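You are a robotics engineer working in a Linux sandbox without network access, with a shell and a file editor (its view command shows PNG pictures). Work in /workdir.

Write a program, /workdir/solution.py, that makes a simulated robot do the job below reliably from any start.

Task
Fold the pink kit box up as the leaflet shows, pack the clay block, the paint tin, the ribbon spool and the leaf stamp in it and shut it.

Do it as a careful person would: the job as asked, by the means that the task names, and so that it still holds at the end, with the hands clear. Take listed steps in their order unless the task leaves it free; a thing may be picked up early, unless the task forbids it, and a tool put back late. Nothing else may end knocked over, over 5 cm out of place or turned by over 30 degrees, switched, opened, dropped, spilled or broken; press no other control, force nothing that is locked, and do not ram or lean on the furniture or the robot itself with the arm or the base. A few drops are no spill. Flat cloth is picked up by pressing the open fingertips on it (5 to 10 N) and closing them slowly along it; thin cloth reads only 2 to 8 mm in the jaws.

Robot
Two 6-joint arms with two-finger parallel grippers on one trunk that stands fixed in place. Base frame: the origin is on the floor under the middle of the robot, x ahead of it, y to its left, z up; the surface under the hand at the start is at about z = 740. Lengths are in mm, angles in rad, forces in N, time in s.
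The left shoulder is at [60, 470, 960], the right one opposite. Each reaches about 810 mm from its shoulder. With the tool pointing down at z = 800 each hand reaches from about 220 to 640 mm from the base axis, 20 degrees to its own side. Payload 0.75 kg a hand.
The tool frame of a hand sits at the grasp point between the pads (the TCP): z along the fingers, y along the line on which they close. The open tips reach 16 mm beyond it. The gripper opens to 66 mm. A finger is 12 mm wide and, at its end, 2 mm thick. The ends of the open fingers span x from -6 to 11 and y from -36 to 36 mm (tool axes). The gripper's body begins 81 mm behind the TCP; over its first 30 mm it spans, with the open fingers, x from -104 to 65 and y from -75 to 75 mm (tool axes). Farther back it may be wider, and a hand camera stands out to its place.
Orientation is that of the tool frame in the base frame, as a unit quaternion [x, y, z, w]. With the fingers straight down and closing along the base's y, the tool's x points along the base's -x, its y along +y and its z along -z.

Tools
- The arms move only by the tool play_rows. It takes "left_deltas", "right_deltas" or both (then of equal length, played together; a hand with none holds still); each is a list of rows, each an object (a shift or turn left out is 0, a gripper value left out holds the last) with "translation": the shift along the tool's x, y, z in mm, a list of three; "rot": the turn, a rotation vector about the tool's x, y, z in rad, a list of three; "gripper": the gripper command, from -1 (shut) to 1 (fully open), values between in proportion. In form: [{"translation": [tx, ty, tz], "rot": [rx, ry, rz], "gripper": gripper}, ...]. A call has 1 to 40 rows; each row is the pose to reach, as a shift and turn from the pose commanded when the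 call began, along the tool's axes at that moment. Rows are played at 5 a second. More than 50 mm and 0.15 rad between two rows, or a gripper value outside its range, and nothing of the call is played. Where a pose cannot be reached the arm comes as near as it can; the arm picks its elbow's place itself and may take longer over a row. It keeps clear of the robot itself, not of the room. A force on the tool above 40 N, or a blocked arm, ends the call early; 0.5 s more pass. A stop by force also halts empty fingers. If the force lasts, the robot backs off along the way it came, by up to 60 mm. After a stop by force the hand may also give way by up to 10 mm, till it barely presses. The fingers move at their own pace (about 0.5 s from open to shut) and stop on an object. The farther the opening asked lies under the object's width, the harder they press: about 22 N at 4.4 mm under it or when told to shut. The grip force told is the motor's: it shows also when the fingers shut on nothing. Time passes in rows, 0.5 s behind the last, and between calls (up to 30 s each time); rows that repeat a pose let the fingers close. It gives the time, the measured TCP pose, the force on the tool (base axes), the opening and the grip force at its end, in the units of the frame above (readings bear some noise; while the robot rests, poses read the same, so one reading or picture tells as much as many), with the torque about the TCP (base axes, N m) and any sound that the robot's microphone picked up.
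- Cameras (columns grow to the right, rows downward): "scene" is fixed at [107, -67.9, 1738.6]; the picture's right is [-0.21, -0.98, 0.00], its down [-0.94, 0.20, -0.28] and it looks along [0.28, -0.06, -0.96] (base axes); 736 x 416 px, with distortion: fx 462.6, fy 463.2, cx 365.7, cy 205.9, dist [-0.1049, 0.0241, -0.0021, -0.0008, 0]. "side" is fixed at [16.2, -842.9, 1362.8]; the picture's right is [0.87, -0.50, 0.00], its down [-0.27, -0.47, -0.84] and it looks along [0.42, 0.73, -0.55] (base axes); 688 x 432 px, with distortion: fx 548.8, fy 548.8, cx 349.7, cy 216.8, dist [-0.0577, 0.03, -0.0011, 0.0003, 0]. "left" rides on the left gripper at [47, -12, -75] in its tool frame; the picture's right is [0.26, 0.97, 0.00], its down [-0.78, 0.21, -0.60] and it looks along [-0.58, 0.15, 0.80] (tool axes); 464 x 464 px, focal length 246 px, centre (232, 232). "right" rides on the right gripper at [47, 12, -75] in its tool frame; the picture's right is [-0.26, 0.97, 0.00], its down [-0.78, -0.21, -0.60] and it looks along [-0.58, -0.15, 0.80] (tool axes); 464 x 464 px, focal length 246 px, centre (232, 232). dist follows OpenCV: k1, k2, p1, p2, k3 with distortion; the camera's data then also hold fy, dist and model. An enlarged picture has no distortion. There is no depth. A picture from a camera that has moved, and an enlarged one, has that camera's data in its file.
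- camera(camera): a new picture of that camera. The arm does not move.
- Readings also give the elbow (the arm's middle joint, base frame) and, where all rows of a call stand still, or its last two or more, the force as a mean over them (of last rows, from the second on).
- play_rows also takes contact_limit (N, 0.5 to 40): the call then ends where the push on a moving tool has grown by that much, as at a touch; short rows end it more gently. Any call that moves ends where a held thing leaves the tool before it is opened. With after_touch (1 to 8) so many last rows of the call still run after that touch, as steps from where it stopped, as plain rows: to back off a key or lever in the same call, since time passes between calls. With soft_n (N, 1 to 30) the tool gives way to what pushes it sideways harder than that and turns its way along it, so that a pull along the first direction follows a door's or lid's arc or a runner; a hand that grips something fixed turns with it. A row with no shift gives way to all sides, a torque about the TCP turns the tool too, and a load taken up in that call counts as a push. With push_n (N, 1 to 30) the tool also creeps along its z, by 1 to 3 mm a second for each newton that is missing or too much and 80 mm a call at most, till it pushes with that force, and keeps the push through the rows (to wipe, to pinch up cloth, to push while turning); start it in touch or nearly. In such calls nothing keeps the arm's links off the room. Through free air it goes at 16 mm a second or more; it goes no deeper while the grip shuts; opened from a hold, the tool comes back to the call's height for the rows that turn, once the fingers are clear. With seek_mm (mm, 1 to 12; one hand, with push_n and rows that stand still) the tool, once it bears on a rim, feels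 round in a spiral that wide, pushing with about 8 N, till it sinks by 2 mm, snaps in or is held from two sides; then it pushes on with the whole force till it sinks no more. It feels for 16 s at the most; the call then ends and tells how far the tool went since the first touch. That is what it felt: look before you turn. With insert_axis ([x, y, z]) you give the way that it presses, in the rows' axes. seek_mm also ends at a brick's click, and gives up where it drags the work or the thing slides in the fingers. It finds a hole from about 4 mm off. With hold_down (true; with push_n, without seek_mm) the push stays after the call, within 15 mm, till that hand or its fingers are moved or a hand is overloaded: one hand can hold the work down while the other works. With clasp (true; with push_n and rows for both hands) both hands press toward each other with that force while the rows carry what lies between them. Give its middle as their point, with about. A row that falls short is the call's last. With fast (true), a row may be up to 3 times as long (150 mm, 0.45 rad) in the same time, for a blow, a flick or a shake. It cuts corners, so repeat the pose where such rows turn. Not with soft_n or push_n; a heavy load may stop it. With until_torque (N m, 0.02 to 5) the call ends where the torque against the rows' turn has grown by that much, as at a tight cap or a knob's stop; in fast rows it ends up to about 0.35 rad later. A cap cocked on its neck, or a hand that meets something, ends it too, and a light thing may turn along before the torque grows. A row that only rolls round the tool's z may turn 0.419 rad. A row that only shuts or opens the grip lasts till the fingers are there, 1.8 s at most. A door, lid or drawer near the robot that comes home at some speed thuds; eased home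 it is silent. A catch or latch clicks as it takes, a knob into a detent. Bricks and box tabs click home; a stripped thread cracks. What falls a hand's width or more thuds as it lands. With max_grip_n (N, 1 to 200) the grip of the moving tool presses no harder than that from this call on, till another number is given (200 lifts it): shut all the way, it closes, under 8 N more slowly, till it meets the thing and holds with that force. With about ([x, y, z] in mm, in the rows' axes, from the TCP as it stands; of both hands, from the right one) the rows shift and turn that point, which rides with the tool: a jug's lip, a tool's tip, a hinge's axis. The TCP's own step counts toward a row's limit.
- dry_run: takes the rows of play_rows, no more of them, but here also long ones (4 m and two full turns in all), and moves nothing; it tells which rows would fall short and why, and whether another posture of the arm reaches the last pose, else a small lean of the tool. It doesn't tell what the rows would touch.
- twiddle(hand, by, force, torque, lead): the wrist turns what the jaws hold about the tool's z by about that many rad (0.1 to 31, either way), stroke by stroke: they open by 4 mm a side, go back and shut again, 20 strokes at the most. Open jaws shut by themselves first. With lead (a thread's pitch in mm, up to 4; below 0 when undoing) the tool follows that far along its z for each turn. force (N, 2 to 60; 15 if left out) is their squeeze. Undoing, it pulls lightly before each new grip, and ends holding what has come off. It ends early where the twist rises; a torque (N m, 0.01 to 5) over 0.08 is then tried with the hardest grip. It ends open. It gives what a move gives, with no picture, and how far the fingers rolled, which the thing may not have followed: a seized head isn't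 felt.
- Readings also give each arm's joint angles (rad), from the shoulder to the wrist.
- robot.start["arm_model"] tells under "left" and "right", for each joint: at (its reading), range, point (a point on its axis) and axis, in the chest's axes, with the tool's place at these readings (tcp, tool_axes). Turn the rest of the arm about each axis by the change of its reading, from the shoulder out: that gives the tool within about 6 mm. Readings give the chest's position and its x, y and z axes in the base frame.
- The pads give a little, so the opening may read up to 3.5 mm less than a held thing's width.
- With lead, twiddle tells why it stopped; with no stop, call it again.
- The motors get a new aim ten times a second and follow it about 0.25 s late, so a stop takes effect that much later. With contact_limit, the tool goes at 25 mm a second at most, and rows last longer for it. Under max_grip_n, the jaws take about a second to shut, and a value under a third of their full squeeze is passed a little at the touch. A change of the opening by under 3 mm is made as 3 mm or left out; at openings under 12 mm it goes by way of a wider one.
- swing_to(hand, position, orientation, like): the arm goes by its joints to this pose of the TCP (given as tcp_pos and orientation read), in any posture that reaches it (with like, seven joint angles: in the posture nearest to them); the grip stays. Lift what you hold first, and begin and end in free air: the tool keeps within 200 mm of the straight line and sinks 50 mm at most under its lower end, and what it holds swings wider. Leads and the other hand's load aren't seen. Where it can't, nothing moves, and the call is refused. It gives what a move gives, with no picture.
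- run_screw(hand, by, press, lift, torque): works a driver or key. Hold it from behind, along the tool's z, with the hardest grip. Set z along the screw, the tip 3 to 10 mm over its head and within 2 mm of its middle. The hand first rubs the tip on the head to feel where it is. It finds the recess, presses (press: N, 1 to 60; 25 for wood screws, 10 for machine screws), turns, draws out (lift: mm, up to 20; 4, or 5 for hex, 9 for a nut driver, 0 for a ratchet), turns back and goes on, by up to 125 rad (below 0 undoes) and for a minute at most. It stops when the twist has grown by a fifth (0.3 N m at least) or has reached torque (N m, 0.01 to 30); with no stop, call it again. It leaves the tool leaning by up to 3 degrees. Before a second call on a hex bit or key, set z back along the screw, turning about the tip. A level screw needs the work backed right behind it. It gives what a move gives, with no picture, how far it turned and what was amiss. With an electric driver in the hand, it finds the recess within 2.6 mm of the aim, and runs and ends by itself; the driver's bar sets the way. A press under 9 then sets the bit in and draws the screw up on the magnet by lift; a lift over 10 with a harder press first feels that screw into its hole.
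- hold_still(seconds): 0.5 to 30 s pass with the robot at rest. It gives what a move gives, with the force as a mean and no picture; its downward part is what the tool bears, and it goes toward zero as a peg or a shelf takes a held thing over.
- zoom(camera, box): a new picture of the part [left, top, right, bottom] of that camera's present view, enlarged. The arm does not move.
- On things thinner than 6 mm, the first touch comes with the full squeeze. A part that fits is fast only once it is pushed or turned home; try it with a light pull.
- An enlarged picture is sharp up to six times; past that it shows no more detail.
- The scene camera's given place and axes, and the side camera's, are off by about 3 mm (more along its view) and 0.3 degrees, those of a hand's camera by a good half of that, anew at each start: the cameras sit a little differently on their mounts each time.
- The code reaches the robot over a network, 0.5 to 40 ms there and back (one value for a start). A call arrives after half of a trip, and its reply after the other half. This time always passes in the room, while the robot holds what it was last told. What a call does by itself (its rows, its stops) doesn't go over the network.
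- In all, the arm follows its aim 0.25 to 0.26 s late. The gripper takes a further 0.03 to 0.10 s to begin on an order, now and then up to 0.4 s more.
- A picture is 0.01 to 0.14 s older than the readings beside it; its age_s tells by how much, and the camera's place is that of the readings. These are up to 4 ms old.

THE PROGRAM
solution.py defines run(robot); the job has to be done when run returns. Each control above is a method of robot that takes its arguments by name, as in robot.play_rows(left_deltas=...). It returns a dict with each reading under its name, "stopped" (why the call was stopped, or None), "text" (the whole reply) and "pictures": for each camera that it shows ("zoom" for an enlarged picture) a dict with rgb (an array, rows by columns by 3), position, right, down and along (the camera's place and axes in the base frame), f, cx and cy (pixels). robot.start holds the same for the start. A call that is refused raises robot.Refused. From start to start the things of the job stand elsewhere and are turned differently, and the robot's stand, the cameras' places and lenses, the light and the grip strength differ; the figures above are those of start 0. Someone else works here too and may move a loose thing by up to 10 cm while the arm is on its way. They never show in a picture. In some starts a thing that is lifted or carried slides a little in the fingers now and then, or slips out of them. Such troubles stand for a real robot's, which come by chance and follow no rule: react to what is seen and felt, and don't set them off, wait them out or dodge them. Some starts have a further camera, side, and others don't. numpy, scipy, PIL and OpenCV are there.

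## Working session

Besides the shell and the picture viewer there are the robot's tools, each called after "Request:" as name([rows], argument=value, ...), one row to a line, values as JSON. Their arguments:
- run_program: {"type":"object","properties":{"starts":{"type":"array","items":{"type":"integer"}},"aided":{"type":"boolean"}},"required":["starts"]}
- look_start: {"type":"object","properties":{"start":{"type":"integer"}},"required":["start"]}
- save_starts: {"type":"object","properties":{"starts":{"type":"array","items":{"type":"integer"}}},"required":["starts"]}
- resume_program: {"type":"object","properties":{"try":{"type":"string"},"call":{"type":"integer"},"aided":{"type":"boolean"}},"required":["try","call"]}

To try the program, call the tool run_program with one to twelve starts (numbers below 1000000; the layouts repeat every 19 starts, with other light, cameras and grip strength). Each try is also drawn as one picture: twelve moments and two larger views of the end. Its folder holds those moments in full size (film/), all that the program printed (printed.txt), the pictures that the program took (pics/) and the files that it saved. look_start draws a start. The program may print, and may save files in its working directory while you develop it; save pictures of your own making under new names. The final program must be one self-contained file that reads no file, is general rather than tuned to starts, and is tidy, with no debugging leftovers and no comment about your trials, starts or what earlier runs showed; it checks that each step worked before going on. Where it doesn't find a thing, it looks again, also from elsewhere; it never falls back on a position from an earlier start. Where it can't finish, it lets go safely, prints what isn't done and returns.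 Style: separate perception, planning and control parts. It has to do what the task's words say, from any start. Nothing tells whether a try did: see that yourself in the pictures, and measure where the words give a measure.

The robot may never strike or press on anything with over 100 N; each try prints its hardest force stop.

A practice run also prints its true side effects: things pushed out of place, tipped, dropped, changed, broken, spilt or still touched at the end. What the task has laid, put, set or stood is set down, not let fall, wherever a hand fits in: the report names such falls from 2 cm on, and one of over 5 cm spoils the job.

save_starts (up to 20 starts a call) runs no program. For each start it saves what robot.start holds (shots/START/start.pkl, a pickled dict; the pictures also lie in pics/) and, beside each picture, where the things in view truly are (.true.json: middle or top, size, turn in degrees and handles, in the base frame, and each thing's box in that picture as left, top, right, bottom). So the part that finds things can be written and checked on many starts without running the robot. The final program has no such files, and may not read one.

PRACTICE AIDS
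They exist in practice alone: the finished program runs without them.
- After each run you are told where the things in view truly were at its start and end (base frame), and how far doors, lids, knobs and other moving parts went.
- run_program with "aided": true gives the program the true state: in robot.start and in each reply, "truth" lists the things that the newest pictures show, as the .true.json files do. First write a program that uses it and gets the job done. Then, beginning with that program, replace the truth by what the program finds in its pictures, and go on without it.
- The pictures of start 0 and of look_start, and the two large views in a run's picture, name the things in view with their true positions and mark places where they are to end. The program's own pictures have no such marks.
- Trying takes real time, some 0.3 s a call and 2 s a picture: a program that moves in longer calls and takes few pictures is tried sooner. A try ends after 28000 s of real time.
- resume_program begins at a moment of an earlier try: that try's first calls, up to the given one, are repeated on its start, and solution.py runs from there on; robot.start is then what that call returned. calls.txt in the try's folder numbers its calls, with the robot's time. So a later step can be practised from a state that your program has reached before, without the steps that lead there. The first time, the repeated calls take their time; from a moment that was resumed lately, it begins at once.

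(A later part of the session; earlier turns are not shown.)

```bash
cd /workdir && sed -n 1,420p src/5_planning.py
```

```text
# ======================================================================== planning

HOME = {"left": Way(np.array([330.0, 290.0, 910.0]), tool_axes(heading(90)), OPEN),
        "right": Way(np.array([260.0, -380.0, 980.0]), tool_axes(heading(90)), OPEN)}
FINGERS = 2 * len(FINGER_BALLS)
BEST_SCORE = 24

# One way of doing a step: ways(subject) gives the hand's path for the box or thing as last seen.
Stroke = namedtuple("Stroke", "hand ways cost")
Plan = namedtuple("Plan", "score stroke spheres")


class Room:
    """What a hand must keep clear of. Its fingers may come up to what is touchable."""

    def __init__(self, solid, touchable=NOTHING):
        far = [[0.0, 0.0, 0.0]]
        self.for_fingers = cKDTree(np.vstack([solid, far]))
        self.for_body = cKDTree(np.vstack([solid, touchable, far]))

    def headroom(self, tips):
        """How far a thing that is held at these points stays above what lies below it."""
        points = self.for_body.data
        below = np.where(cdist(tips[:, :2], points[:, :2]) < 42, points[:, 2], TABLE_Z)
        return np.min(tips[:, 2] - below.max(1)) - 14

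    def clearance(self, centres, radii):
        """How far the spheres of some postures stay outside the margins, at the least."""
        fingers, body = centres[:, :FINGERS], centres[:, FINGERS:]
        chest = np.maximum(centres[..., 0] - CHEST, centres[..., 2] - 860)
        return min(np.min(np.minimum(chest - 15, WALL - 8 - centres @ ALONG) - radii),
                   np.min(self.for_fingers.query(fingers)[0] - radii[:, :FINGERS]),
                   np.min(np.minimum(self.for_body.query(body)[0], body[..., 2] - TABLE_Z) - radii[:, FINGERS:]) - 6)


def standing(cloud):
    return cloud[cloud[:, 2] > TABLE_Z + 7]


def apart(one, other):
    """How far two arms' spheres stay outside their margin."""
    (a, a_radii), (b, b_radii) = one, other
    return np.min(cdist(a.reshape(-1, 3), b.reshape(-1, 3)) - a_radii.reshape(-1, 1) - b_radii.ravel()) - 15


def feasible(arms, strokes, subject, room):
    """The strokes that can be reached and keep clear, best first."""
    plans = []
    for stroke in strokes:
        ways = stroke.ways(subject)
        ways = ways[:-1:1 + len(ways) // 14] + [way for way in ways if way.folds or way.dwell] + ways[-1:]
        if not all(comfortable(inverse(stroke.hand, way.tip - way.R @ TIP, way.R)) for way in ways):
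            continue
        try:
            rows = [Row(arms[stroke.hand].joints(way.tip, way.R), way.gap, NO_FORCE) for way in ways]
        except Trouble:
            continue
        q = np.array([row.q for row in rows])
        slack = min(np.min(q - JOINT_LOW), np.min(JOINT_HIGH - q))
        spheres = arms[stroke.hand].spheres(rows)
        clearance = room.clearance(*spheres)
        if slack > 0 and clearance > 0:
            plans.append(Plan(min(clearance, 12) + 40 * min(slack, 0.3) - stroke.cost, stroke, spheres))
    return sorted(plans, key=lambda plan: -plan.score)


def best(plans):
    if not plans:
        raise NoRoom("no hand finds room for this step")
    return plans[0].stroke


def best_pair(firsts, seconds):
    """The best two plans, for different hands, that keep clear of each other."""
    pair, best_score = None, -np.inf
    for first, second in itertools.product(firsts[:30], seconds):
        if first.stroke.hand != second.stroke.hand and first.score + second.score + 15 > best_score:
            gap = apart(first.spheres, second.spheres)
            score = first.score + second.score + min(gap, 30) / 2
            if gap > 0 and score > best_score:
                pair, best_score = (first.stroke, second.stroke), score
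    if pair is None:
        raise NoRoom("the two hands find no room for this step")
    return pair


def detours(*postures):
    """Random postures near and between these, each with a height to which the hand first rises."""
    chance = np.random.default_rng(0)
    for spread in np.linspace(0.08, 0.4, 200):
        q = chance.dirichlet([0.4] * len(postures)) @ postures + chance.normal(0, spread, 6)
        if comfortable(q):
            yield [q], chance.choice((0, 30, 60))


def route(arm, goal, room, other, laden=False):
    """Rows that take a hand to a goal through free air, or None."""
    start, others = arm.goal._replace(push=NO_FORCE), other.spheres([other.aim])

    def least(rows):
        spheres = arm.spheres(rows)
        lowest = np.min(spheres[0][..., 2] - spheres[1]) - TABLE_Z
        tips = spheres[0][:, [0, FINGERS // 2]].mean(1)
        return min(room.clearance(*spheres), apart(spheres, others), room.headroom(tips) if laden else lowest - 10)

    last = Row(arm.joints(goal.tip, goal.R), goal.gap, NO_FORCE)
    needed = min(5, least([arm.aim]) - 1, least([last]) - 1)
    home = arm.joints(HOME[arm.hand].tip, HOME[arm.hand].R)
    for stops, rise in itertools.chain(itertools.product(([], [home]), (0, 15, 30, 50, 80, 120)), detours(arm.aim.q, last.q, home)):
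        top = max(min(start.tip[2], goal.tip[2]) + rise, 0)
        try:
            up, down = (way._replace(tip=way.tip + max(top - way.tip[2], 0) * UP) for way in (start, goal))
            rows, descent = arm.line([up]), arm.line([goal], down)
            for q in stops + [arm.joints(down.tip, down.R)]:
                rows += arm.sweep(rows[-1].q, q, goal.gap)
        except Trouble:
            continue
        if least(rows + descent) >= needed:
            return rows + descent
    return None


# ---- strokes on the box. A crease that was bent by some angle springs back about half way.

HOLD_FORCE, SLIDE_FORCE, EDGE_FORCE, PLANT_FORCE = 21.0, 17.0, 14.0, 6.0
SETTING_TIME = 25  # s for which a crease is held, so that it sets and springs back less
LIFTED_REST, BACK_REST = 14, 24  # where the back wall comes to rest under the lid's weight, once lifted and once upright
SCOOP_LID, SCOOP_TILT = 67, 53  # how far the lid is bent, and the guiding finger leans, when the flap is scooped in
LEANS = (0, 10, -10, 20, -20, 30, -30)


def spring_back(bent):
    return 0.53 * max(bent - 7, 0)


def crease_moment(length, bent):
    """What a crease takes on its first bending, in N mm. It gives way at about 20 degrees."""
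    return length * np.interp(bent, (0, 20, 30, 60, 90, 130, 175), (0, 2.4, 2.25, 1.5, 1.25, 1.9, 2.7))


def swing(out, inward, degrees):
    return np.cos(np.radians(degrees)) * out + np.sin(np.radians(degrees)) * inward


def named(part, ways):
    return [way._replace(part=part) for way in ways]


def part_of(ways, *parts):
    return [way for way in ways if way.part in parts]


def by_pad(pad, closing, R, gap, push=NO_FORCE, step=ROW_SHIFT):
    """The way that brings the tip of the finger behind `closing` to a point."""
    jaw = R[:, 1] * np.sign(R[:, 1] @ closing)
    return Way(pad + jaw * gap / 2, R, gap, push, step)


def press_ways(box, spot, closing, pitch, lean, flip, force):
    """Shut fingers come down on a spot of the flat card and press."""
    R = tool_axes(box.R @ heading(closing), pitch, lean, flip)
    tip = box.at(*spot, CARD + 6 * abs(R[2, 0]))
    return [Way(tip + 62 * UP, R, 0), Way(tip + 8 * UP, R, 0, step=20), Way(tip, R, 0, -force * UP, 5)]


def postures(ways, hands, cost=0.0, most=45, **fixed):
    """All the ways of holding shut fingers for a stroke, tilted by no more than `most`."""
    tilts = ((0, 0), (15, 0), (30, 0), (0, 20), (0, -20), (25, 20), (25, -20), (40, 0), (36, 24), (36, -24))
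    return [Stroke(hand, partial(ways, closing=closing, pitch=pitch, lean=lean, flip=flip, **fixed),
                   cost + pitch / 10 + abs(lean) / 6)
            for hand, closing, (pitch, lean), flip in itertools.product(hands, range(0, 360, 45), tilts, (1, -1))
            if np.hypot(pitch, lean) <= most]


def presses(hands, spots, force=HOLD_FORCE):
    """All the ways of pressing on one of the spots, which are (u, v, cost)."""
    return [stroke for *spot, cost in spots for stroke in postures(press_ways, hands, cost, spot=spot, force=force)]


def holding_spots(panel, lifted, us, vs):
    """Spots on a panel to hold it against a lift and a push at the point `lifted` beyond its edge.

    A spot costs the more, the easier the panel would tip up or turn about it.
    """
    edges = np.array([PANELS[panel].outline.min(0), PANELS[panel].outline.max(0)])
    beside = (edges[0] < lifted) & (lifted < edges[1])
    leverage = {spot: np.min(np.abs(edges - spot) / np.abs(edges - lifted)) for spot in itertools.product(us, vs)}
    return [(*spot, 40 * max(0.35 - share, 0) + np.abs(np.subtract(spot, lifted)) @ beside / 6)
            for spot, share in leverage.items() if share > 0.2]


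def finger_at(box, name, along, twist, flip):
    """Gives a function that places the open hand's outer fingertip by its distance from a hinge and its height."""
    hinge, out, up = box.crease(name)
    hinge = hinge + along * np.cross(up, out)

    def way(radial, height, pitch, lean=0.0, yaw=0.0, push=NO_FORCE, step=6, gap=OPEN):
        R = turn(up, -yaw * twist) @ tool_axes(-out, pitch, lean, flip)
        pad = hinge + (radial + 6 * abs(R[:, 0] @ out)) * out + (height - CARD / 2 + 6 * abs(R[2, 0])) * up
        return by_pad(pad, -out, R, gap, push, step)

    return way


def edge_ways(way, out, width, twist, force=EDGE_FORCE, feeling=False):
    """The fingertip stands on the table with one corner against the card's edge. It leans so that
    this corner lifts the edge, and turns so that its other corner goes under the card."""
    edge, planted = -force * out, -PLANT_FORCE * UP
    above, down = way(width + 7, 8, 4, 0, 6, step=20), way(width + 6, 0, 4, 0, 6, planted)
    ways = [way(width + 7, 66, 4, 0, 6), above] + [down._replace(feel=(UP,)), above._replace(step=6)] * feeling
    ways += [down, way(width, 0, 4, 0, 6, edge + planted, 3), way(width, 0, 4, 0, 6, edge + planted * 0.7)._replace(feel=(-out,))]
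    ways += [way(width, 0, 4, lean * twist, 6, edge + planted * 0.7) for lean in (5, 10, 15)]
    return ways + [way(width - pitch / 10, 0, pitch, 15 * twist, yaw, edge * 0.9 + planted * 0.7)
                   for pitch, yaw in ((7, -1), (12, -8), (18, -8), (24, -8), (30, -8))]


def raise_ways(box, name, size, last, along, lean, twist, flip, gap=26, dwell=0):
    """One finger gets under a flat panel and bends it over to the angle `last`.

    size is the panel's width out of the hinge, the hinge's length, and the finger's lever.
    """
    (_, out, up), (width, length, lever), angle = box.crease(name), size, box.angles[name]
    way = finger_at(box, name, along, twist, flip)
    if angle < 45:
        ways, radius = edge_ways(way, out, width, twist), min(width, 88)
        for bent in steps(4, 32 if width < 60 else 44, 4):
            radial, height = width - radius + radius * np.cos(np.radians(bent)), radius * np.sin(np.radians(bent))
            lift = max(crease_moment(length, bent * radius / width) - 11 * height, 0) / radial
            ways.append(way(radial - 3.5, height - 4, 30, 15 * twist, -8, lift * up - 11 * out))
        if angle < 15:
            ways[-1] = ways[-1]._replace(folds={name: np.degrees(np.arctan2(height, radial))})
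    else:
        ways = [way(width + 6, 66, 4, lean), way(width + 6, 24, 22, lean, step=20)]
    first, rest = 40, spring_back(last)
    for bent in np.r_[first, steps(first, last, 8)]:
        radius = lever + np.interp(bent, (first, 62, 110, 170), (2, -3, 0, -8))
        point = swing(out, up, bent) * radius + swing(out, up, bent - 90) * CARD / 2
        push = swing(out, up, max(bent, 62) + 90) * crease_moment(length, bent) / lever
        settled = np.interp(bent, (first, 75), (0, 1)) if angle < 45 else 1
        ways.append(way(point @ out, point @ up + CARD / 2, np.interp(bent, (first, 90), (30, 12)),
                        15 * twist + settled * (lean - 15 * twist), -8 * (1 - settled), push,
                        gap=np.interp(bent, (first, 90, 135, 160), (OPEN, gap, gap, 0))))
    ways[-1] = ways[-1]._replace(firm=(unit(push),), dwell=dwell)
    for bent in steps(last, rest, 14):
        point = swing(out, up, bent) * np.interp(bent, (rest + 8, last), (width + 9, radius))
        ways.append(way(point @ out + 2, point @ up + 3, 10, lean, step=20, gap=ways[-1].gap))
    return ways + [way(point @ out + 2, width + 24, 10, lean, step=25, gap=ways[-1].gap)]


def back_wall_ways(box, along, lean, flip):
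    """One finger gets under the far edge of the flat lid and swings it up till the back wall stands, and down again."""
    (_, out, up), width, force = box.crease("back"), 261, EDGE_FORCE / 2
    way = finger_at(box, "back", along, np.sign(lean), flip)

    def under(slope, inset, share=0.0, step=14):
        point, push = swing(out, up, slope) * (width - inset), share * force * (swing(out, up, slope + 90) / 4 - out)
        return way(point @ out, point @ up - 4, np.interp(slope, (60, 96), (30, 38)), lean, -8, push, step,
                   np.interp(slope, (25, 60), (OPEN, 30)))

    ways = edge_ways(way, out, width, np.sign(lean), force, feeling=True)
    for slope in np.r_[steps(0.6, 5, 0.7), steps(5, 14, 1.5), steps(14, 96, 3)]:
        rising = under(slope, np.interp(slope, (0, 8, 25, 60), (3.5, 6, 10, 20)),
                       np.interp(slope, (2, 8, 25, 50), (0.8, 0.5, 0.3, 0)))
        ways.append(rising._replace(folds={"back": slope - 10, "lid": 10}) if slope in (14, 96) else rising)
    ways += [under(slope, 20, step=20) for slope in steps(96, BACK_REST - 10, 4)]
    clear = under(BACK_REST - 10, -25)
    return ways + [clear, clear._replace(tip=clear.tip + 70 * UP, step=20)]


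def flatten_ways(box, **posture):
    """Shut fingers bring the lid back down on the table, and keep it there till its crease has set."""
    high, low, down = press_ways(box, **posture)
    high = high._replace(tip=high.tip + 40 * UP, step=15)
    return [high, low._replace(step=12), down._replace(dwell=SETTING_TIME), low, high]


def ear_ways(box, name, last, along, lean, sway, flip):
    """The fingers take an ear from above, `along` from its hinge, and turn it in to the angle `last`.

    On the way their lean changes by `sway`. They end over the place where the ear was.
    """
    hinge, out, inward = box.crease(name)
    rise = np.cross(out, inward) * np.sign(np.cross(out, inward) @ UP)

    def way(bent, gap, lift=0.0, step=8):
        y = flip * swing(out, inward, bent + 90)
        z = swing(-rise, swing(out, inward, bent), lean + sway * bent / last)
        return Way(hinge + along * swing(out, inward, bent) + (lift - 9) * rise, np.column_stack([np.cross(y, z), y, z]),
                   gap, step=step)

    first, rest = box.angles[name], spring_back(last)
    return ([way(first, 28, 55), way(first, 28, step=15), way(first, 0), way(first, 0)]
            + [way(bent, 0) for bent in np.r_[steps(first, last, 7), last, steps(last, rest, 14)]]
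            + [way(rest, 26), way(rest, 26), way(rest, 26, 55, 20), way(first, 28, 55, 30)])


def flank(R, direction, depth):
    """How far shut fingers stand out from their tips in a level direction, up to `depth` above the tips."""
    length = depth / -R[2, 2]
    x, y = np.abs(direction @ R[:, :2])
    return max(6 * x + 2 * y, (6 + length / 4) * x + (2 + length * 0.37) * y - length * direction @ R[:, 2])


def tuck_ways(box, name, closing, pitch, lean, flip):
    """Shut fingers push an ear round till it lies flat against the inside of its wall."""
    hinge, out, inward = box.crease(name)
    R = tool_axes(box.R @ heading(closing), pitch, lean, flip)

    def way(bent, force=0.0, rise=0.0, step=9):
        normal = swing(out, inward, bent + 90)
        tip = hinge + 31 * swing(out, inward, bent) - (flank(R, normal, 14) + CARD / 2) * normal + (8 + rise) * UP
        return Way(tip, R, 0, force * normal, step)

    first = -18
    flat = way(178, 9)._replace(firm=(inward,))
    return ([way(first, rise=42), way(first, step=15)] + [way(bent, 3) for bent in steps(first, 170, 12)]
            + [flat, flat] + [way(bent, step=15) for bent in steps(178, 66, 20)] + [way(66, rise=42, step=20)])


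def astride(inner, outer, lean, flip):
    """The way that has one fingertip at each of two points."""
    span = inner - outer
    pitch = np.degrees(np.arcsin(unit(span)[2]))
    return Way((inner + outer) / 2, tool_axes(unit(span * [1, 1, 0]), pitch, lean, flip), np.linalg.norm(span))


def prop_ways(box, along, lean, flip):
    """One finger presses on the base while the other stands the right-hand wall upright, and lets it go again."""
    def way(height, gap, push=NO_FORCE, step=5):
        R = tool_axes(box.v, np.interp(gap, (36, OPEN), (-10, -3)), lean, flip)
        return by_pad(box.at(along, -52, CARD + height + 6 * abs(R[2, 0])), -box.v, R, gap, push, step)

    pressing = -HOLD_FORCE * UP
    return (named("down", [way(62, OPEN), way(8, OPEN, step=20), way(0, OPEN, pressing)])
            + named("in", [way(0, gap, pressing) for gap in steps(OPEN, 36, 4.5)])
            + named("out", [way(0, gap, pressing) for gap in steps(36, 52, 4.5)]))


def roll_ways(box, along, lean, flip):
    """One finger raises the front wall and rolls its top over the ears.

    The other stands the left-hand wall upright till its ear is caught, then goes round the corner and backs
    the front wall. Last both shut low down, and lift a little so that the tabs slide over the base.
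    """
    def touch(front, top, inner, lever):
        """The point (u, z) of the inner wall at which the finger pushes, and the direction of the push."""
        out, up = np.eye(2)
        point = [91.5, CARD / 2] + 48.5 * swing(out, up, front) + 7 * swing(out, up, front + top)
        return point + lever * swing(out, up, front + top + inner), swing(out, up, front + top + inner + 90)

    def way(bends, v, span, tilt, force, backed=False):
        point, normal = touch(*bends)
        u, z = point - (3 + 4 * abs(normal[0]) * (not backed)) * normal
        pad, push = box.at(u, v, z), force * (normal[0] * box.u * (not backed) + normal[1] * UP)
        return astride(pad, pad + box.R @ span(u, z), tilt, flip)._replace(push=push, step=7, firm=EVERY_WAY)

    def at_side(bends, v, tilt, force, width=43):
        return way(bends, v, lambda u, z: [np.clip(74 - u, -24, 10), width, np.clip(38 - z, -44, -16)], tilt, force)

    def over(bent, width, side_force):
        bends = (91, bent, inner + 8, np.interp(bent, (max(top, 40), 92), (lever, 34)))
        rolling = at_side(bends, 44, np.interp(bent, (top + 16, 90), (along, -10)), 8, width)
        return rolling._replace(push=rolling.push - side_force * box.v, firm=(box.u, UP))

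    def squeeze(u, z, gap, pitch, push, firm=()):
        return Way(box.at(u, 44, z), tool_axes(-box.u, pitch, lean, flip), gap, box.R @ push, 4, firm)

    front, top, inner = (max(box.angles[name], 4) for name in ("front", "top", "inner"))
    lever, force = (np.interp(top + inner, (30, 80), ends) for ends in ((28, 10), (3, 8)))
    first, *rising = [at_side((bent, top, inner, lever), 71, along, force) for bent in np.r_[front, steps(front, 84, 10)]]
    beside = first._replace(tip=first.tip - 19 * unit(first.push), push=NO_FORCE, firm=(), step=20)
    clear = beside._replace(tip=beside.tip + 22 * box.u)
    rising = [clear._replace(tip=clear.tip + 48 * UP), clear, beside, first._replace(firm=())] + rising
    catching = [at_side((84, top, inner, lever), v, along, force) for v in steps(71, 44, 9)]
    catching += [over(bent, 43, 4) for bent in np.r_[top + 8, steps(top + 8, 68, 14)]]
    rolled = max(inner + 10, 24)
    rolling = [over(bent, 54, 0) for bent in (68, 80, 92)]
    rolling += [way((91, 94, rolled, 36), 44, lambda u, z: [64 * np.cos(angle), 64 * np.sin(angle), -15],
                    np.interp(angle, (0, 1.3), (lean, -10)), 9) for angle in np.radians(np.linspace(75, 0, 6))]
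    rolling += [way((90, 94, bent, 37), 44, lambda u, z: [93 - u, 0, (u - 93) / 4], lean, 10, True)
                for bent in (rolled + 2, max(rolled + 2, 36))]
    rolling[-1] = rolling[-1]._replace(dwell=SETTING_TIME)
    rolling += [squeeze(76, z, 37, pitch, (0, 0, -12), EVERY_WAY)
                for z, pitch in ((20, 8), (15, 4), (11, 2), (7, 0)) if z < 48 - 0.7 * rolled]
    rolling += [squeeze(80, 6, 28, 0, (0, 0, -9), (UP,)), squeeze(84, 6, 18, 0, (0, 0, -4), (box.v,))]
    return (named("raise", rising) + named("catch", catching) + named("roll", rolling)
            + named("squeeze", [squeeze(88, 6, 0, 0, (8, 0, lift)) for lift in (-3, 0, 3, 3, 3, 3)])
            + named("release", [squeeze(88, 6, gap, 0, (0, 0, -down)) for gap, down in ((0, 22), (0, 22), (0, 12), (24, 6))]))


def seat_ways(box, along, lean, flip, u):
    """Shut fingers press on top of the rolled wall and then on its inner edge, which drives the tabs into their slots."""
    R, ways = tool_axes(box.v, lean, 0, flip), []
    for top in (box.at(u, along, 52), box.at(u - 3, along, 52)):
        ways += [Way(top + 7 * UP, R, 0, step=9, firm=(box.u,)), Way(top, R, 0, -10 * UP, 4),
                 Way(top, R, 0, -22 * UP), Way(top, R, 0, -22 * UP), Way(top, R, 0), Way(top + 7 * UP, R, 0)]
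    above = Way(box.at(u, along, 76), R, 0, step=12)
    return [above] + ways + [above]


def wall_grip_ways(box, along, lean, flip):
    """The fingers take the rolled front wall from above."""
    R, tip = tool_axes(box.u, 0, lean, flip), box.at(88, along, 28)
    return [Way(tip + 50 * UP, R, 34), Way(tip, R, 34, step=15), Way(tip, R, 0), Way(tip, R, 0)]


def pinch_ways(box, along, lean, flip):
    """The fingers pinch the foot of the rolled wall, which brings its tabs over their slots."""
    R = tool_axes(box.u, 0, lean, flip)
    foot = Way(box.at(87, along, 4 + 6 * abs(R[2, 0])), R, 34, step=4)
    above = foot._replace(tip=foot.tip + 72 * UP, step=20)
    return ([above, foot._replace(tip=foot.tip + 8 * UP, step=15), foot._replace(firm=EVERY_WAY)]
            + [foot._replace(gap=0)] * 4 + [foot] * 2 + [above])


def lid_lift_ways(box, along, lean, flip, last):
    """The fingers take the right-hand wing and lift the lid by it, which bends the back wall to `last`."""
    def way(bent, gap, rise=0.0, step=14):
        R, t = box.bent({"back": bent}).frames()["lid"]
```

```bash
cd /workdir && sed -n 420,810p src/5_planning.py
```

```text
        R, t = box.bent({"back": bent}).frames()["lid"]
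        pivot = R @ (np.array([along, -82.5, CARD / 2]) + 28 * swing(-np.eye(3)[1], UP, box.angles["wing-"])) + t
        axes = turn(box.v, lean * bent / last) @ tool_axes(box.v, 0, 0, flip)
        return Way(pivot + (8 - rise) * axes[:, 2], axes, gap, step=step)

    first = box.angles["back"]
    return ([way(first, 30, 50), way(first, 30), way(first, 0)] + [way(bent, 0) for bent in np.r_[first, steps(first, last, 6)]]
            + [way(last, 0)._replace(dwell=SETTING_TIME)] + [way(bent, 0) for bent in steps(last, LIFTED_REST, 12)]
            + [way(LIFTED_REST, 30)] * 2 + [way(LIFTED_REST, 30, 55, 20)])


def on_lid(box, back, lid, along, lean, flip, closing, force=4.0):
    """Shut fingers push the lid's end from outside: their flank on its edge while it is low, then their tips on its face."""
    slope = back + lid
    R, t = box.bent({"back": back, "lid": lid}).frames()["lid"]
    tilt = np.interp(slope, (20, 90, 135, 180), (16, 24, 24, 20))
    axes = turn(box.v, -tilt) @ turn(box.u, lean) @ tool_axes(box.R @ heading(closing), 0, 0, flip)
    touching = max(slope, 90 - tilt + (14 if closing else 20))
    inward, outward = swing(box.u, -UP, touching), swing(box.u, -UP, touching + 90)
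    tip = R @ [-314, along, 0] + t + np.interp(slope, (20, 60), (34, 25)) * inward
    return Way(tip + np.abs(outward @ axes[:, :2]) @ [6, 2] * outward, axes, 0, -force * outward, 14)


def lid_ways(box, last, **hand):
    """Shut fingers push the lid from behind: the back wall rises, and then the lid bends over to `last`."""
    back, lid = box.angles["back"], box.angles["lid"]
    bends = [(bent, np.interp(bent, (back, 90), (lid, lid + 10))) for bent in np.r_[back, steps(back, 90, 8)]]
    ways = [on_lid(box, *bend, **hand) for bend in bends + [(90, bent) for bent in steps(lid + 10, last, 6)]]
    behind = ways[0]._replace(tip=ways[0].tip - 22 * unit(ways[0].push), push=NO_FORCE, step=20)
    return [behind._replace(tip=behind.tip + np.interp(back + lid, (30, 110), (80, 15)) * UP), behind] + ways


def pressing_ways(box, **hand):
    """The lid, with its flap in the box, is pressed shut till its creases have set."""
    shut = on_lid(box, 90, 90, force=0, **hand)
    high, low = (shut._replace(tip=shut.tip + rise * UP, step=step) for rise, step in ((60, 25), (20, 5)))
    return [high] + named("press", [shut._replace(push=-10 * UP, step=6, dwell=SETTING_TIME), shut, low, high])


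def shut_ways(box, **hand):
    """The lid is bent over till its flap hangs before the front wall, then on till it is in the box, and pressed shut."""
    return (named("over", lid_ways(box, 50, **hand)) + named("near", [on_lid(box, 90, bent, **hand) for bent in (50, 58, SCOOP_LID)])
            + named("in", [on_lid(box, 90, bent, **hand) for bent in steps(SCOOP_LID, 84, 4)]) + pressing_ways(box, **hand)[1:])


def shoehorn_ways(box, along, lean, flip):
    """One finger presses on the front wall's top, and the back of the other scoops the flap into the box.

    The hand leans far out while the flap comes down past the thick part of the finger, and then stands up.
    """
    def way(tilt, force=0.0, rise=0.0, step=4):
        R = turn(box.v, tilt) @ turn(box.u, lean) @ tool_axes(box.u, 0, 0, flip)
        return by_pad(box.at(84.5, along, 51.5 + rise + 6 * abs(R[2, 0])), -box.u, R, 9, -force * UP, step)

    last = way(29)
    return (named("down", [way(SCOOP_TILT, rise=32, step=9), way(SCOOP_TILT, rise=10, step=9)._replace(firm=(box.u,))])
            + named("out", [way(SCOOP_TILT, 16)]) + named("scoop", [way(tilt, 16) for tilt in steps(SCOOP_TILT, 29, 3)])
            + named("away", [last, last._replace(tip=last.tip - 50 * last.R[:, 2] + 25 * box.u, step=12)]))


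def vantages(hand, points, facing):
    """Places from which a hand's camera looks down on one of the points, turned about that far."""
    def ways(_, point, R):
        return [Way(point + 120 * UP + 45 * unit(R[:, 0] * [1, 1, 0]), R, OPEN)]

    return [Stroke(hand, partial(ways, point=point, R=tool_axes(heading(90 + facing + closing), pitch, lean)),
                   (abs(pitch) + abs(lean - 10) + abs(closing)) / 8)
            for point, closing, pitch, lean in itertools.product(points, (-15, 0, 15), (0, 20, -20), (0, 20, -20))]


def towing(stroke, goal):
    """A stroke that goes on, with its last hold, till the box is at the goal."""
    def ways(box):
        return stroke.ways(box) + [stroke.ways(between(box, goal, part))[-1] for part in (0.5, 1)]

    return stroke._replace(ways=ways)


def variants(ways, alongs, leans=LEANS, hands=HANDS, **fixed):
    """All the ways of making a stroke, the later places along the hinge costing more."""
    return [Stroke(hand, partial(ways, along=along, lean=lean, flip=flip, **fixed), abs(lean) / 4 + rank)
            for hand, (rank, along), lean, flip in itertools.product(hands, enumerate(alongs), leans, (1, -1))]


def raisings(name, alongs, **fixed):
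    return [stroke for twist in (1, -1)
            for stroke in variants(raise_ways, alongs, (0, 15 * twist), name=name, twist=twist, **fixed)]


# ---- two hands on the box

# What two hands are to do together: one of the strokes, which takes the folds through the stages,
# and one of the holds. With `close`, the holding fingers may touch standing card.
Work = namedtuple("Work", "strokes holds stages close", defaults=(False,))


def pair_up(arms, work, box, obstacles):
    """The best stroke and hold for some work."""
    clouds = [box.bent(stage).cloud() for stage in [{}] + work.stages]
    upright = standing(np.vstack(clouds))
    if np.any((upright[:, 0] < CHEST + 2) & (upright[:, 2] > TABLE_Z + 20)):
        raise NoRoom("the card would meet the robot's chest")
    still = clouds[0][np.linalg.norm(clouds[-1] - clouds[0], axis=1) < 15]
    workers = feasible(arms, work.strokes, box, Room(obstacles, still))
    hands = {OTHER[plan.stroke.hand] for plan in workers[:30]}
    room = Room(obstacles, upright) if work.close else Room(np.vstack([obstacles, upright]))
    return best_pair(workers, feasible(arms, [hold for hold in work.holds if hold.hand in hands], box, room))


def side_work(mark):
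    name, sign = "side" + mark, SIGN[mark]
    u = 40 if sign > 0 else 0
    spots = holding_spots("base", (u, 134 * sign), (-40, 0, 40), (-10 * sign, -25 * sign, -38 * sign))
    return Work(raisings(name, (-u * sign,), size=(48, 177, 38), last=130, dwell=SETTING_TIME),
                presses(HANDS, spots), [{name: 78}])


def front_ear_work(mark):
    name, sign = "front ear" + mark, SIGN[mark]
    spots = [(u, -sign * v, 0) for u in (0, -30, -60) for v in (20, 50)]
    strokes = [stroke._replace(cost=stroke.cost + abs(sway) / 6) for sway in (0, -15, -30, -45)
               for stroke in variants(ear_ways, (40, 32), LEANS, name=name, last=138, sway=sway)]
    return Work(strokes, presses(HANDS, spots), [{name: 70}])


def front_work():
    spots = holding_spots("base", (140, 0), (-35, -15, 5, 25), (-40, 0, 40))
    return Work(raisings("front", (0,), size=(101.5, 173, 38), last=92, gap=OPEN), presses(HANDS, spots), [{"front": 44}])


def roll_work():
    return Work(variants(roll_ways, (-35, -28, -42), (0, 10), ["left"]),
                variants(prop_ways, (-15, -30, -45), LEANS[:5], ["right"]), [TRAY], close=True)


def back_ear_work(mark):
    name, sign = "back ear" + mark, SIGN[mark]
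    spots = [(u, -sign * v, 0) for u in (40, 10, -170, -200) for v in (20, 50)]
    return Work(postures(tuck_ways, HANDS, most=30, name=name), presses(HANDS, spots), [{name: 92}])


def back_wall_work():
    spots = [(u, v, abs(v + 20) / 8) for u in (10, 30) for v in (-20, 0)]
    return Work(variants(back_wall_ways, (20, 35, 0), (15, -15), ["right"]), presses(["left"], spots, 15.0),
                [{"back": bent} for bent in steps(0, 90, 15)])


def flatten_work():
    strokes = [stroke for v in (-20, 20) for stroke in postures(flatten_ways, ["right"], spot=(-195, v), force=HOLD_FORCE)]
    return Work(strokes, presses(["left"], [(u, v, 0) for u in (10, 30) for v in (-20, 20)]), [{"back": 0, "lid": 0}])


def wing_work(mark):
    name, sign = "wing" + mark, SIGN[mark]
    spots = holding_spots("lid", (-205, 124 * sign), (-185, -205, -225), (0, -12 * sign, -26 * sign))
    return Work(raisings(name, (-21 * sign,), size=(41.3, 160, 31), last=170), presses(HANDS, spots), [{name: 88}])


def flap_work():
    spots = [(u, v, abs(v + 20) / 8) for u in (-190, -210, -230) for v in (-40, -20, 0, 20)]
    return Work(raisings("flap", (30, 0), size=(40, 160, 30), last=150), presses(HANDS, spots), [{"flap": 76}])


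def lift_work(last=68):
    spots = [(u, v, 0) for u in (20, 40) for v in (20, 40)]
    return Work(variants(lid_lift_ways, (-250, -235), (25, 18), ["right"], last=last), presses(["left"], spots),
                [{"back": bent} for bent in steps(0, last, 20)])


def lid_pushes(ways):
    return [stroke for closing in (0, 90) for stroke in variants(ways, (0, -25, 25), LEANS, ["right"], closing=closing)]


def shut_work():
    return Work(lid_pushes(shut_ways), variants(shoehorn_ways, (30, 0, 50), LEANS[:5], ["left"]),
                [{"back": 90, "lid": 70}], close=True)


# ---- where the box lies for the work

TRAY = {"side+": 89, "side-": 89, "front ear+": 90, "front ear-": 90, "front": 90, "top": 86, "inner": 93}
WALLS_UP = {"side+": 72, "side-": 72, "front ear+": 70, "front ear-": 70}


class Place(namedtuple("Place", "nominal spots")):
    """The box as it arrives at a place, and the spots (u, v) beside it that the fingers need."""

    def box(self, edge):
        """The box there, but far enough from the table's edge for the spots to be on the table."""
        box = self.nominal
        shift = max([0] + [edge + 10 - box.at(*spot) @ ACROSS for spot in self.spots])
        return box.moved(*(box.origin + shift * ACROSS)[:2], box.yaw)


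PLACES = SIDES_PLACE, FRONT_PLACE, BACK_PLACE, PACK_PLACE = (
    Place(box_on_table(182, 333, 45), [(0, -152), (40, 152)]),
    Place(box_on_table(224, 284, 45, WALLS_UP), [(212, 0)]),
    Place(box_on_table(398, 317, 45, TRAY), [(-205, -142), (-205, 142)]),
    Place(box_on_table(282, 295, 60, TRAY | {"back ear+": 92, "back ear-": 92, "wing+": 88, "wing-": 88, "flap": 76}), []))
NUDGES = ((0, 0, 0), (10, -10, 0), (-10, 10, 0), (0, 0, 5), (0, 0, -5), (-12, -8, 0), (12, 8, 0))
SLIDE_SPOTS = {"left": [("front", 120, 60), ("base", 70, 70), ("base", 45, 35), ("inner", 160, 40)],
               "right": [("side-", -30, -100), ("side-", 30, -100), ("base", -50, -40), ("back", -110, -30)]}


def around(middle, box):
    """The box where the one in the middle lies, and then a little off that."""
    return [box.moved(*(middle.origin + along * ALONG + across * ACROSS)[:2], middle.yaw + twist)
            for along, across, twist in NUDGES]


def lies_at(box, goal, shift, twist):
    return np.linalg.norm(goal.origin - box.origin) < shift and abs(twist_to(box, goal)) < twist


def swept_by(box, goal, place, edge):
    """The points that the box and the fingers pass over on the way to a goal at a place, and from there on."""
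    later = [p for p in itertools.dropwhile(lambda p: p is not place, PLACES)]
    stops = [box, goal] + [p.box(edge) for p in later[1:]]
    clouds = [between(start.bent(end.angles), end, part).cloud()
              for start, end in zip(stops, stops[1:]) for part in np.linspace(0, 1, 6)]
    return np.vstack(clouds + [stop.at(*spot) for stop, p in zip(stops[1:], later) for spot in p.spots])


def in_the_way(thing, box, swept):
    """Whether a thing lies on the card, or the swept points come near it, and nearer than the box is now."""
    now, least = (gaps_to(points, thing.cloud()).min() for points in (box.cloud(), swept))
    return least < np.clip(now - 2, 2.5, SWEEP_MARGIN)


def plan_place(arms, work, goals, obstacles):
    """The first of the goals for the box at which there is room for some work."""
    for goal in goals:
        with contextlib.suppress(NoRoom):
            pair_up(arms, work, goal, obstacles)
            return goal
    raise NoRoom("the box finds no place with room for this step")


def dragged(paths):
    """The paths of two pressing hands, kept in step and drawing along their way."""
    shifts = {hand: ways[-1].tip - ways[0].tip for hand, ways in paths.items()}
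    lengths = {hand: max(np.linalg.norm(shift), 5) for hand, shift in shifts.items()}
    count = max(lengths.values()) // 12 + 2
    return {hand: [way._replace(push=way.push + 0.35 * SLIDE_FORCE * shifts[hand] / lengths[hand],
                                step=lengths[hand] / count + 0.01) for way in ways] for hand, ways in paths.items()}


def plan_slide(arms, box, goal, room):
    """Strokes with which both hands press on the flat card and slide it to a goal."""
    flat = [name for name, (R, _) in box.frames().items() if R[2, 2] > 0.997]
    spots = {hand: [(u, v, rank) for rank, (panel, u, v) in enumerate(SLIDE_SPOTS[hand]) if panel in flat] for hand in HANDS}
    strokes = [[towing(press, goal) for press in presses([hand], spots[hand], SLIDE_FORCE)] for hand in HANDS]
    return best_pair(*(feasible(arms, one_hand, box, room) for one_hand in strokes))


# ---- strokes on the things

HOVER, TAKING_SLACK, LEAVING_SLACK, SWEEP_MARGIN = 72.0, 22.0, 9.0, 9.0
Grip = namedtuple("Grip", "closing pitch lean flip")  # closing counts from the thing's length


def squared(thing, grip):
    """The grip once the closing jaws have turned the thing square between them."""
    return grip if thing.kind.round else grip._replace(closing=90 * round(grip.closing / 90))


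def grip_width(thing, grip):
    return thing.kind.size[0 if squared(thing, grip).closing % 180 == 0 else 1]


def grip_ways(thing, grip, slack, rise):
    """Down around a thing, with the fingers `slack` wider than it."""
    R = tool_axes(heading(thing.yaw + grip.closing), *grip[1:])
    gap = min(OPEN, grip_width(thing, grip) + slack)
    tip = thing.foot + (6 + 6 * abs(R[2, 0]) + gap / 2 * abs(R[2, 1])) * UP
    return [Way(tip + rise * UP, R, gap), Way(tip + (thing.kind.size[2] + 2) * UP, R, gap, step=20, firm=(R[:, 1],)), Way(tip, R, gap, step=8)]


def putting_ways(thing, grip):
    """Down with a thing till it stands."""
    *above, down = (way._replace(gap=0) for way in grip_ways(thing, grip, 0, 40 if thing.foot[2] == TABLE_Z else HOVER))
    return above + [down, down._replace(push=-2 * UP)]


def leaving_ways(thing, grip):
    high, low, down = grip_ways(thing, grip, LEAVING_SLACK, HOVER)
    return [down] * 3 + [low._replace(step=10), high]


def grips(thing):
    closings = range(0, 360, 30) if thing.kind.round else (90, 270) if thing.kind.size[0] > 56 else range(0, 360, 90)
    skews, pitches = ((0,), (0,)) if thing.kind.round else ((0, 16, -16), (0, 8, -8))
    return [Grip(closing + skew, pitch, lean, 1)
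            for closing, skew, pitch, lean in itertools.product(closings, skews, pitches, LEANS + (38, -38, 45, -45))]


def grip_cost(thing, grip):
    skew, lengthwise = grip.closing - squared(thing, grip).closing, grip_width(thing, grip) > min(thing.kind.size[:2])
    return abs(grip.lean) / 4 + abs(grip.pitch) + abs(skew) * 0.7 + 3 * lengthwise


def best_transfer(arms, thing, targets, room):
    """A stroke that takes the thing, its grip, and the target where the same grip sets it down.

    targets are pairs of the thing as it is to lie and the cost of that.
    """
    def stroke(hand, grip, slack, cost):
        return Stroke(hand, partial(grip_ways, grip=grip, slack=slack, rise=HOVER), cost)

    takes = feasible(arms, [stroke(hand, grip, TAKING_SLACK, grip_cost(thing, grip))
                            for hand in HANDS for grip in grips(thing)], thing, room)
    choice, best_score = None, -np.inf
    for take in takes[:12]:
        grip = squared(thing, take.stroke.ways.keywords["grip"])
        for target, cost in sorted(targets, key=lambda pair: pair[1]):
            cost += abs((target.yaw - thing.yaw + 180) % 360 - 180) / 60
            if take.score + BEST_SCORE - cost > best_score + 1:
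                for put in feasible(arms, [stroke(take.stroke.hand, grip, LEAVING_SLACK, cost)], target, room):
                    if take.score + put.score > best_score:
                        choice, best_score = (take.stroke, grip, target), take.score + put.score
    if choice is None:
        raise NoRoom(f"no hand can take the {thing.name} to its place")
    return choice


def plan_transfer(arms, thing, targets, box, others):
    """Like best_transfer, but by way of a stop where no hand can go straight there."""
    room = Room(np.vstack([others, standing(box.cloud())]))
    try:
        return best_transfer(arms, thing, targets, room)
    except NoRoom:
        for stop in stops(thing, box, others):
            with contextlib.suppress(NoRoom):
                first = best_transfer(arms, thing, turned(stop, 0), room)
                best_transfer(arms, first[2], targets, room)
                return first
        raise


def turned(thing, cost):
    return [(thing._replace(yaw=thing.yaw + twist), cost) for twist in range(-180, 180, 30)]


def table_spots(spacing):
    return [on_table(along, across) for along in np.arange(20, WALL - 55, spacing)
            for across in np.arange(170, 640, spacing)]


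def parking_spots(thing, swept, others):
    """Places on the table, within reach, that are clear of what the box will sweep and of other things."""
    spots = table_spots(12)
    rooms = np.minimum(gaps_to(swept, spots) - SWEEP_MARGIN - 7, gaps_to(others, spots) - 18) - thing.radius
    reaches = cdist(spots, list(SHOULDER.values())).min(1)
    costs = cdist(spots, [thing.foot])[:, 0] / 25 - np.minimum(rooms, 20) / 4 + np.maximum(reaches - 620, 0) / 10
    return [target for spot, room, reach, cost in zip(spots, rooms, reaches, costs)
            if room > 0 and reach < 730 and spot[0] > CHEST + 100
            for target in turned(thing._replace(foot=spot), cost)]


def stops(thing, box, others):
    """Places on the bare table or the middle of the flat card: those nearest to both shoulders, then some near the thing."""
    spots, card = table_spots(28), box.cloud()
    clear = gaps_to(np.vstack([others, standing(card)]), spots) > thing.radius + 25
    bare = gaps_to(card, spots) > thing.radius + 10
    on_card = np.abs(box.local(np.array(spots))[:, :2] - [40, 0]).max(1) < 55
    spots = np.array([np.r_[spot[:2], box.floor(spot)] for spot, good in zip(spots, clear & (bare | on_card))
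                      if good and spot[0] > CHEST + 100]).reshape(-1, 3)
    reaches = cdist(spots, list(SHOULDER.values()))
    costs = (reaches.max(1), cdist(spots, [thing.foot])[:, 0] + 3 * np.maximum(reaches.min(1) - 690, 0))
    return [thing._replace(foot=spot) for cost in costs for spot in spots[np.argsort(cost)[:12]]]


def packing_spots(thing, box, others):
    """Places in the quarters of the tray that are still free."""
    targets = []
    for u, v, du, dv in itertools.product((-42, 28), (-38, 38), (0, -7, 7), (0, -6, 6)):
        for twist in range(0, 360, 30 if thing.kind.size[0] < 56 else 90):
            target = thing._replace(foot=box.at(u + du, v + dv, CARD), yaw=box.yaw + twist)
            room = min(box.room_left(target), gaps_to(others, target.cloud()).min() - 4)
            if room > 4:
                targets.append((target, np.hypot(du, dv) / 6 - min(room, 12) / 2))
    return targets
```

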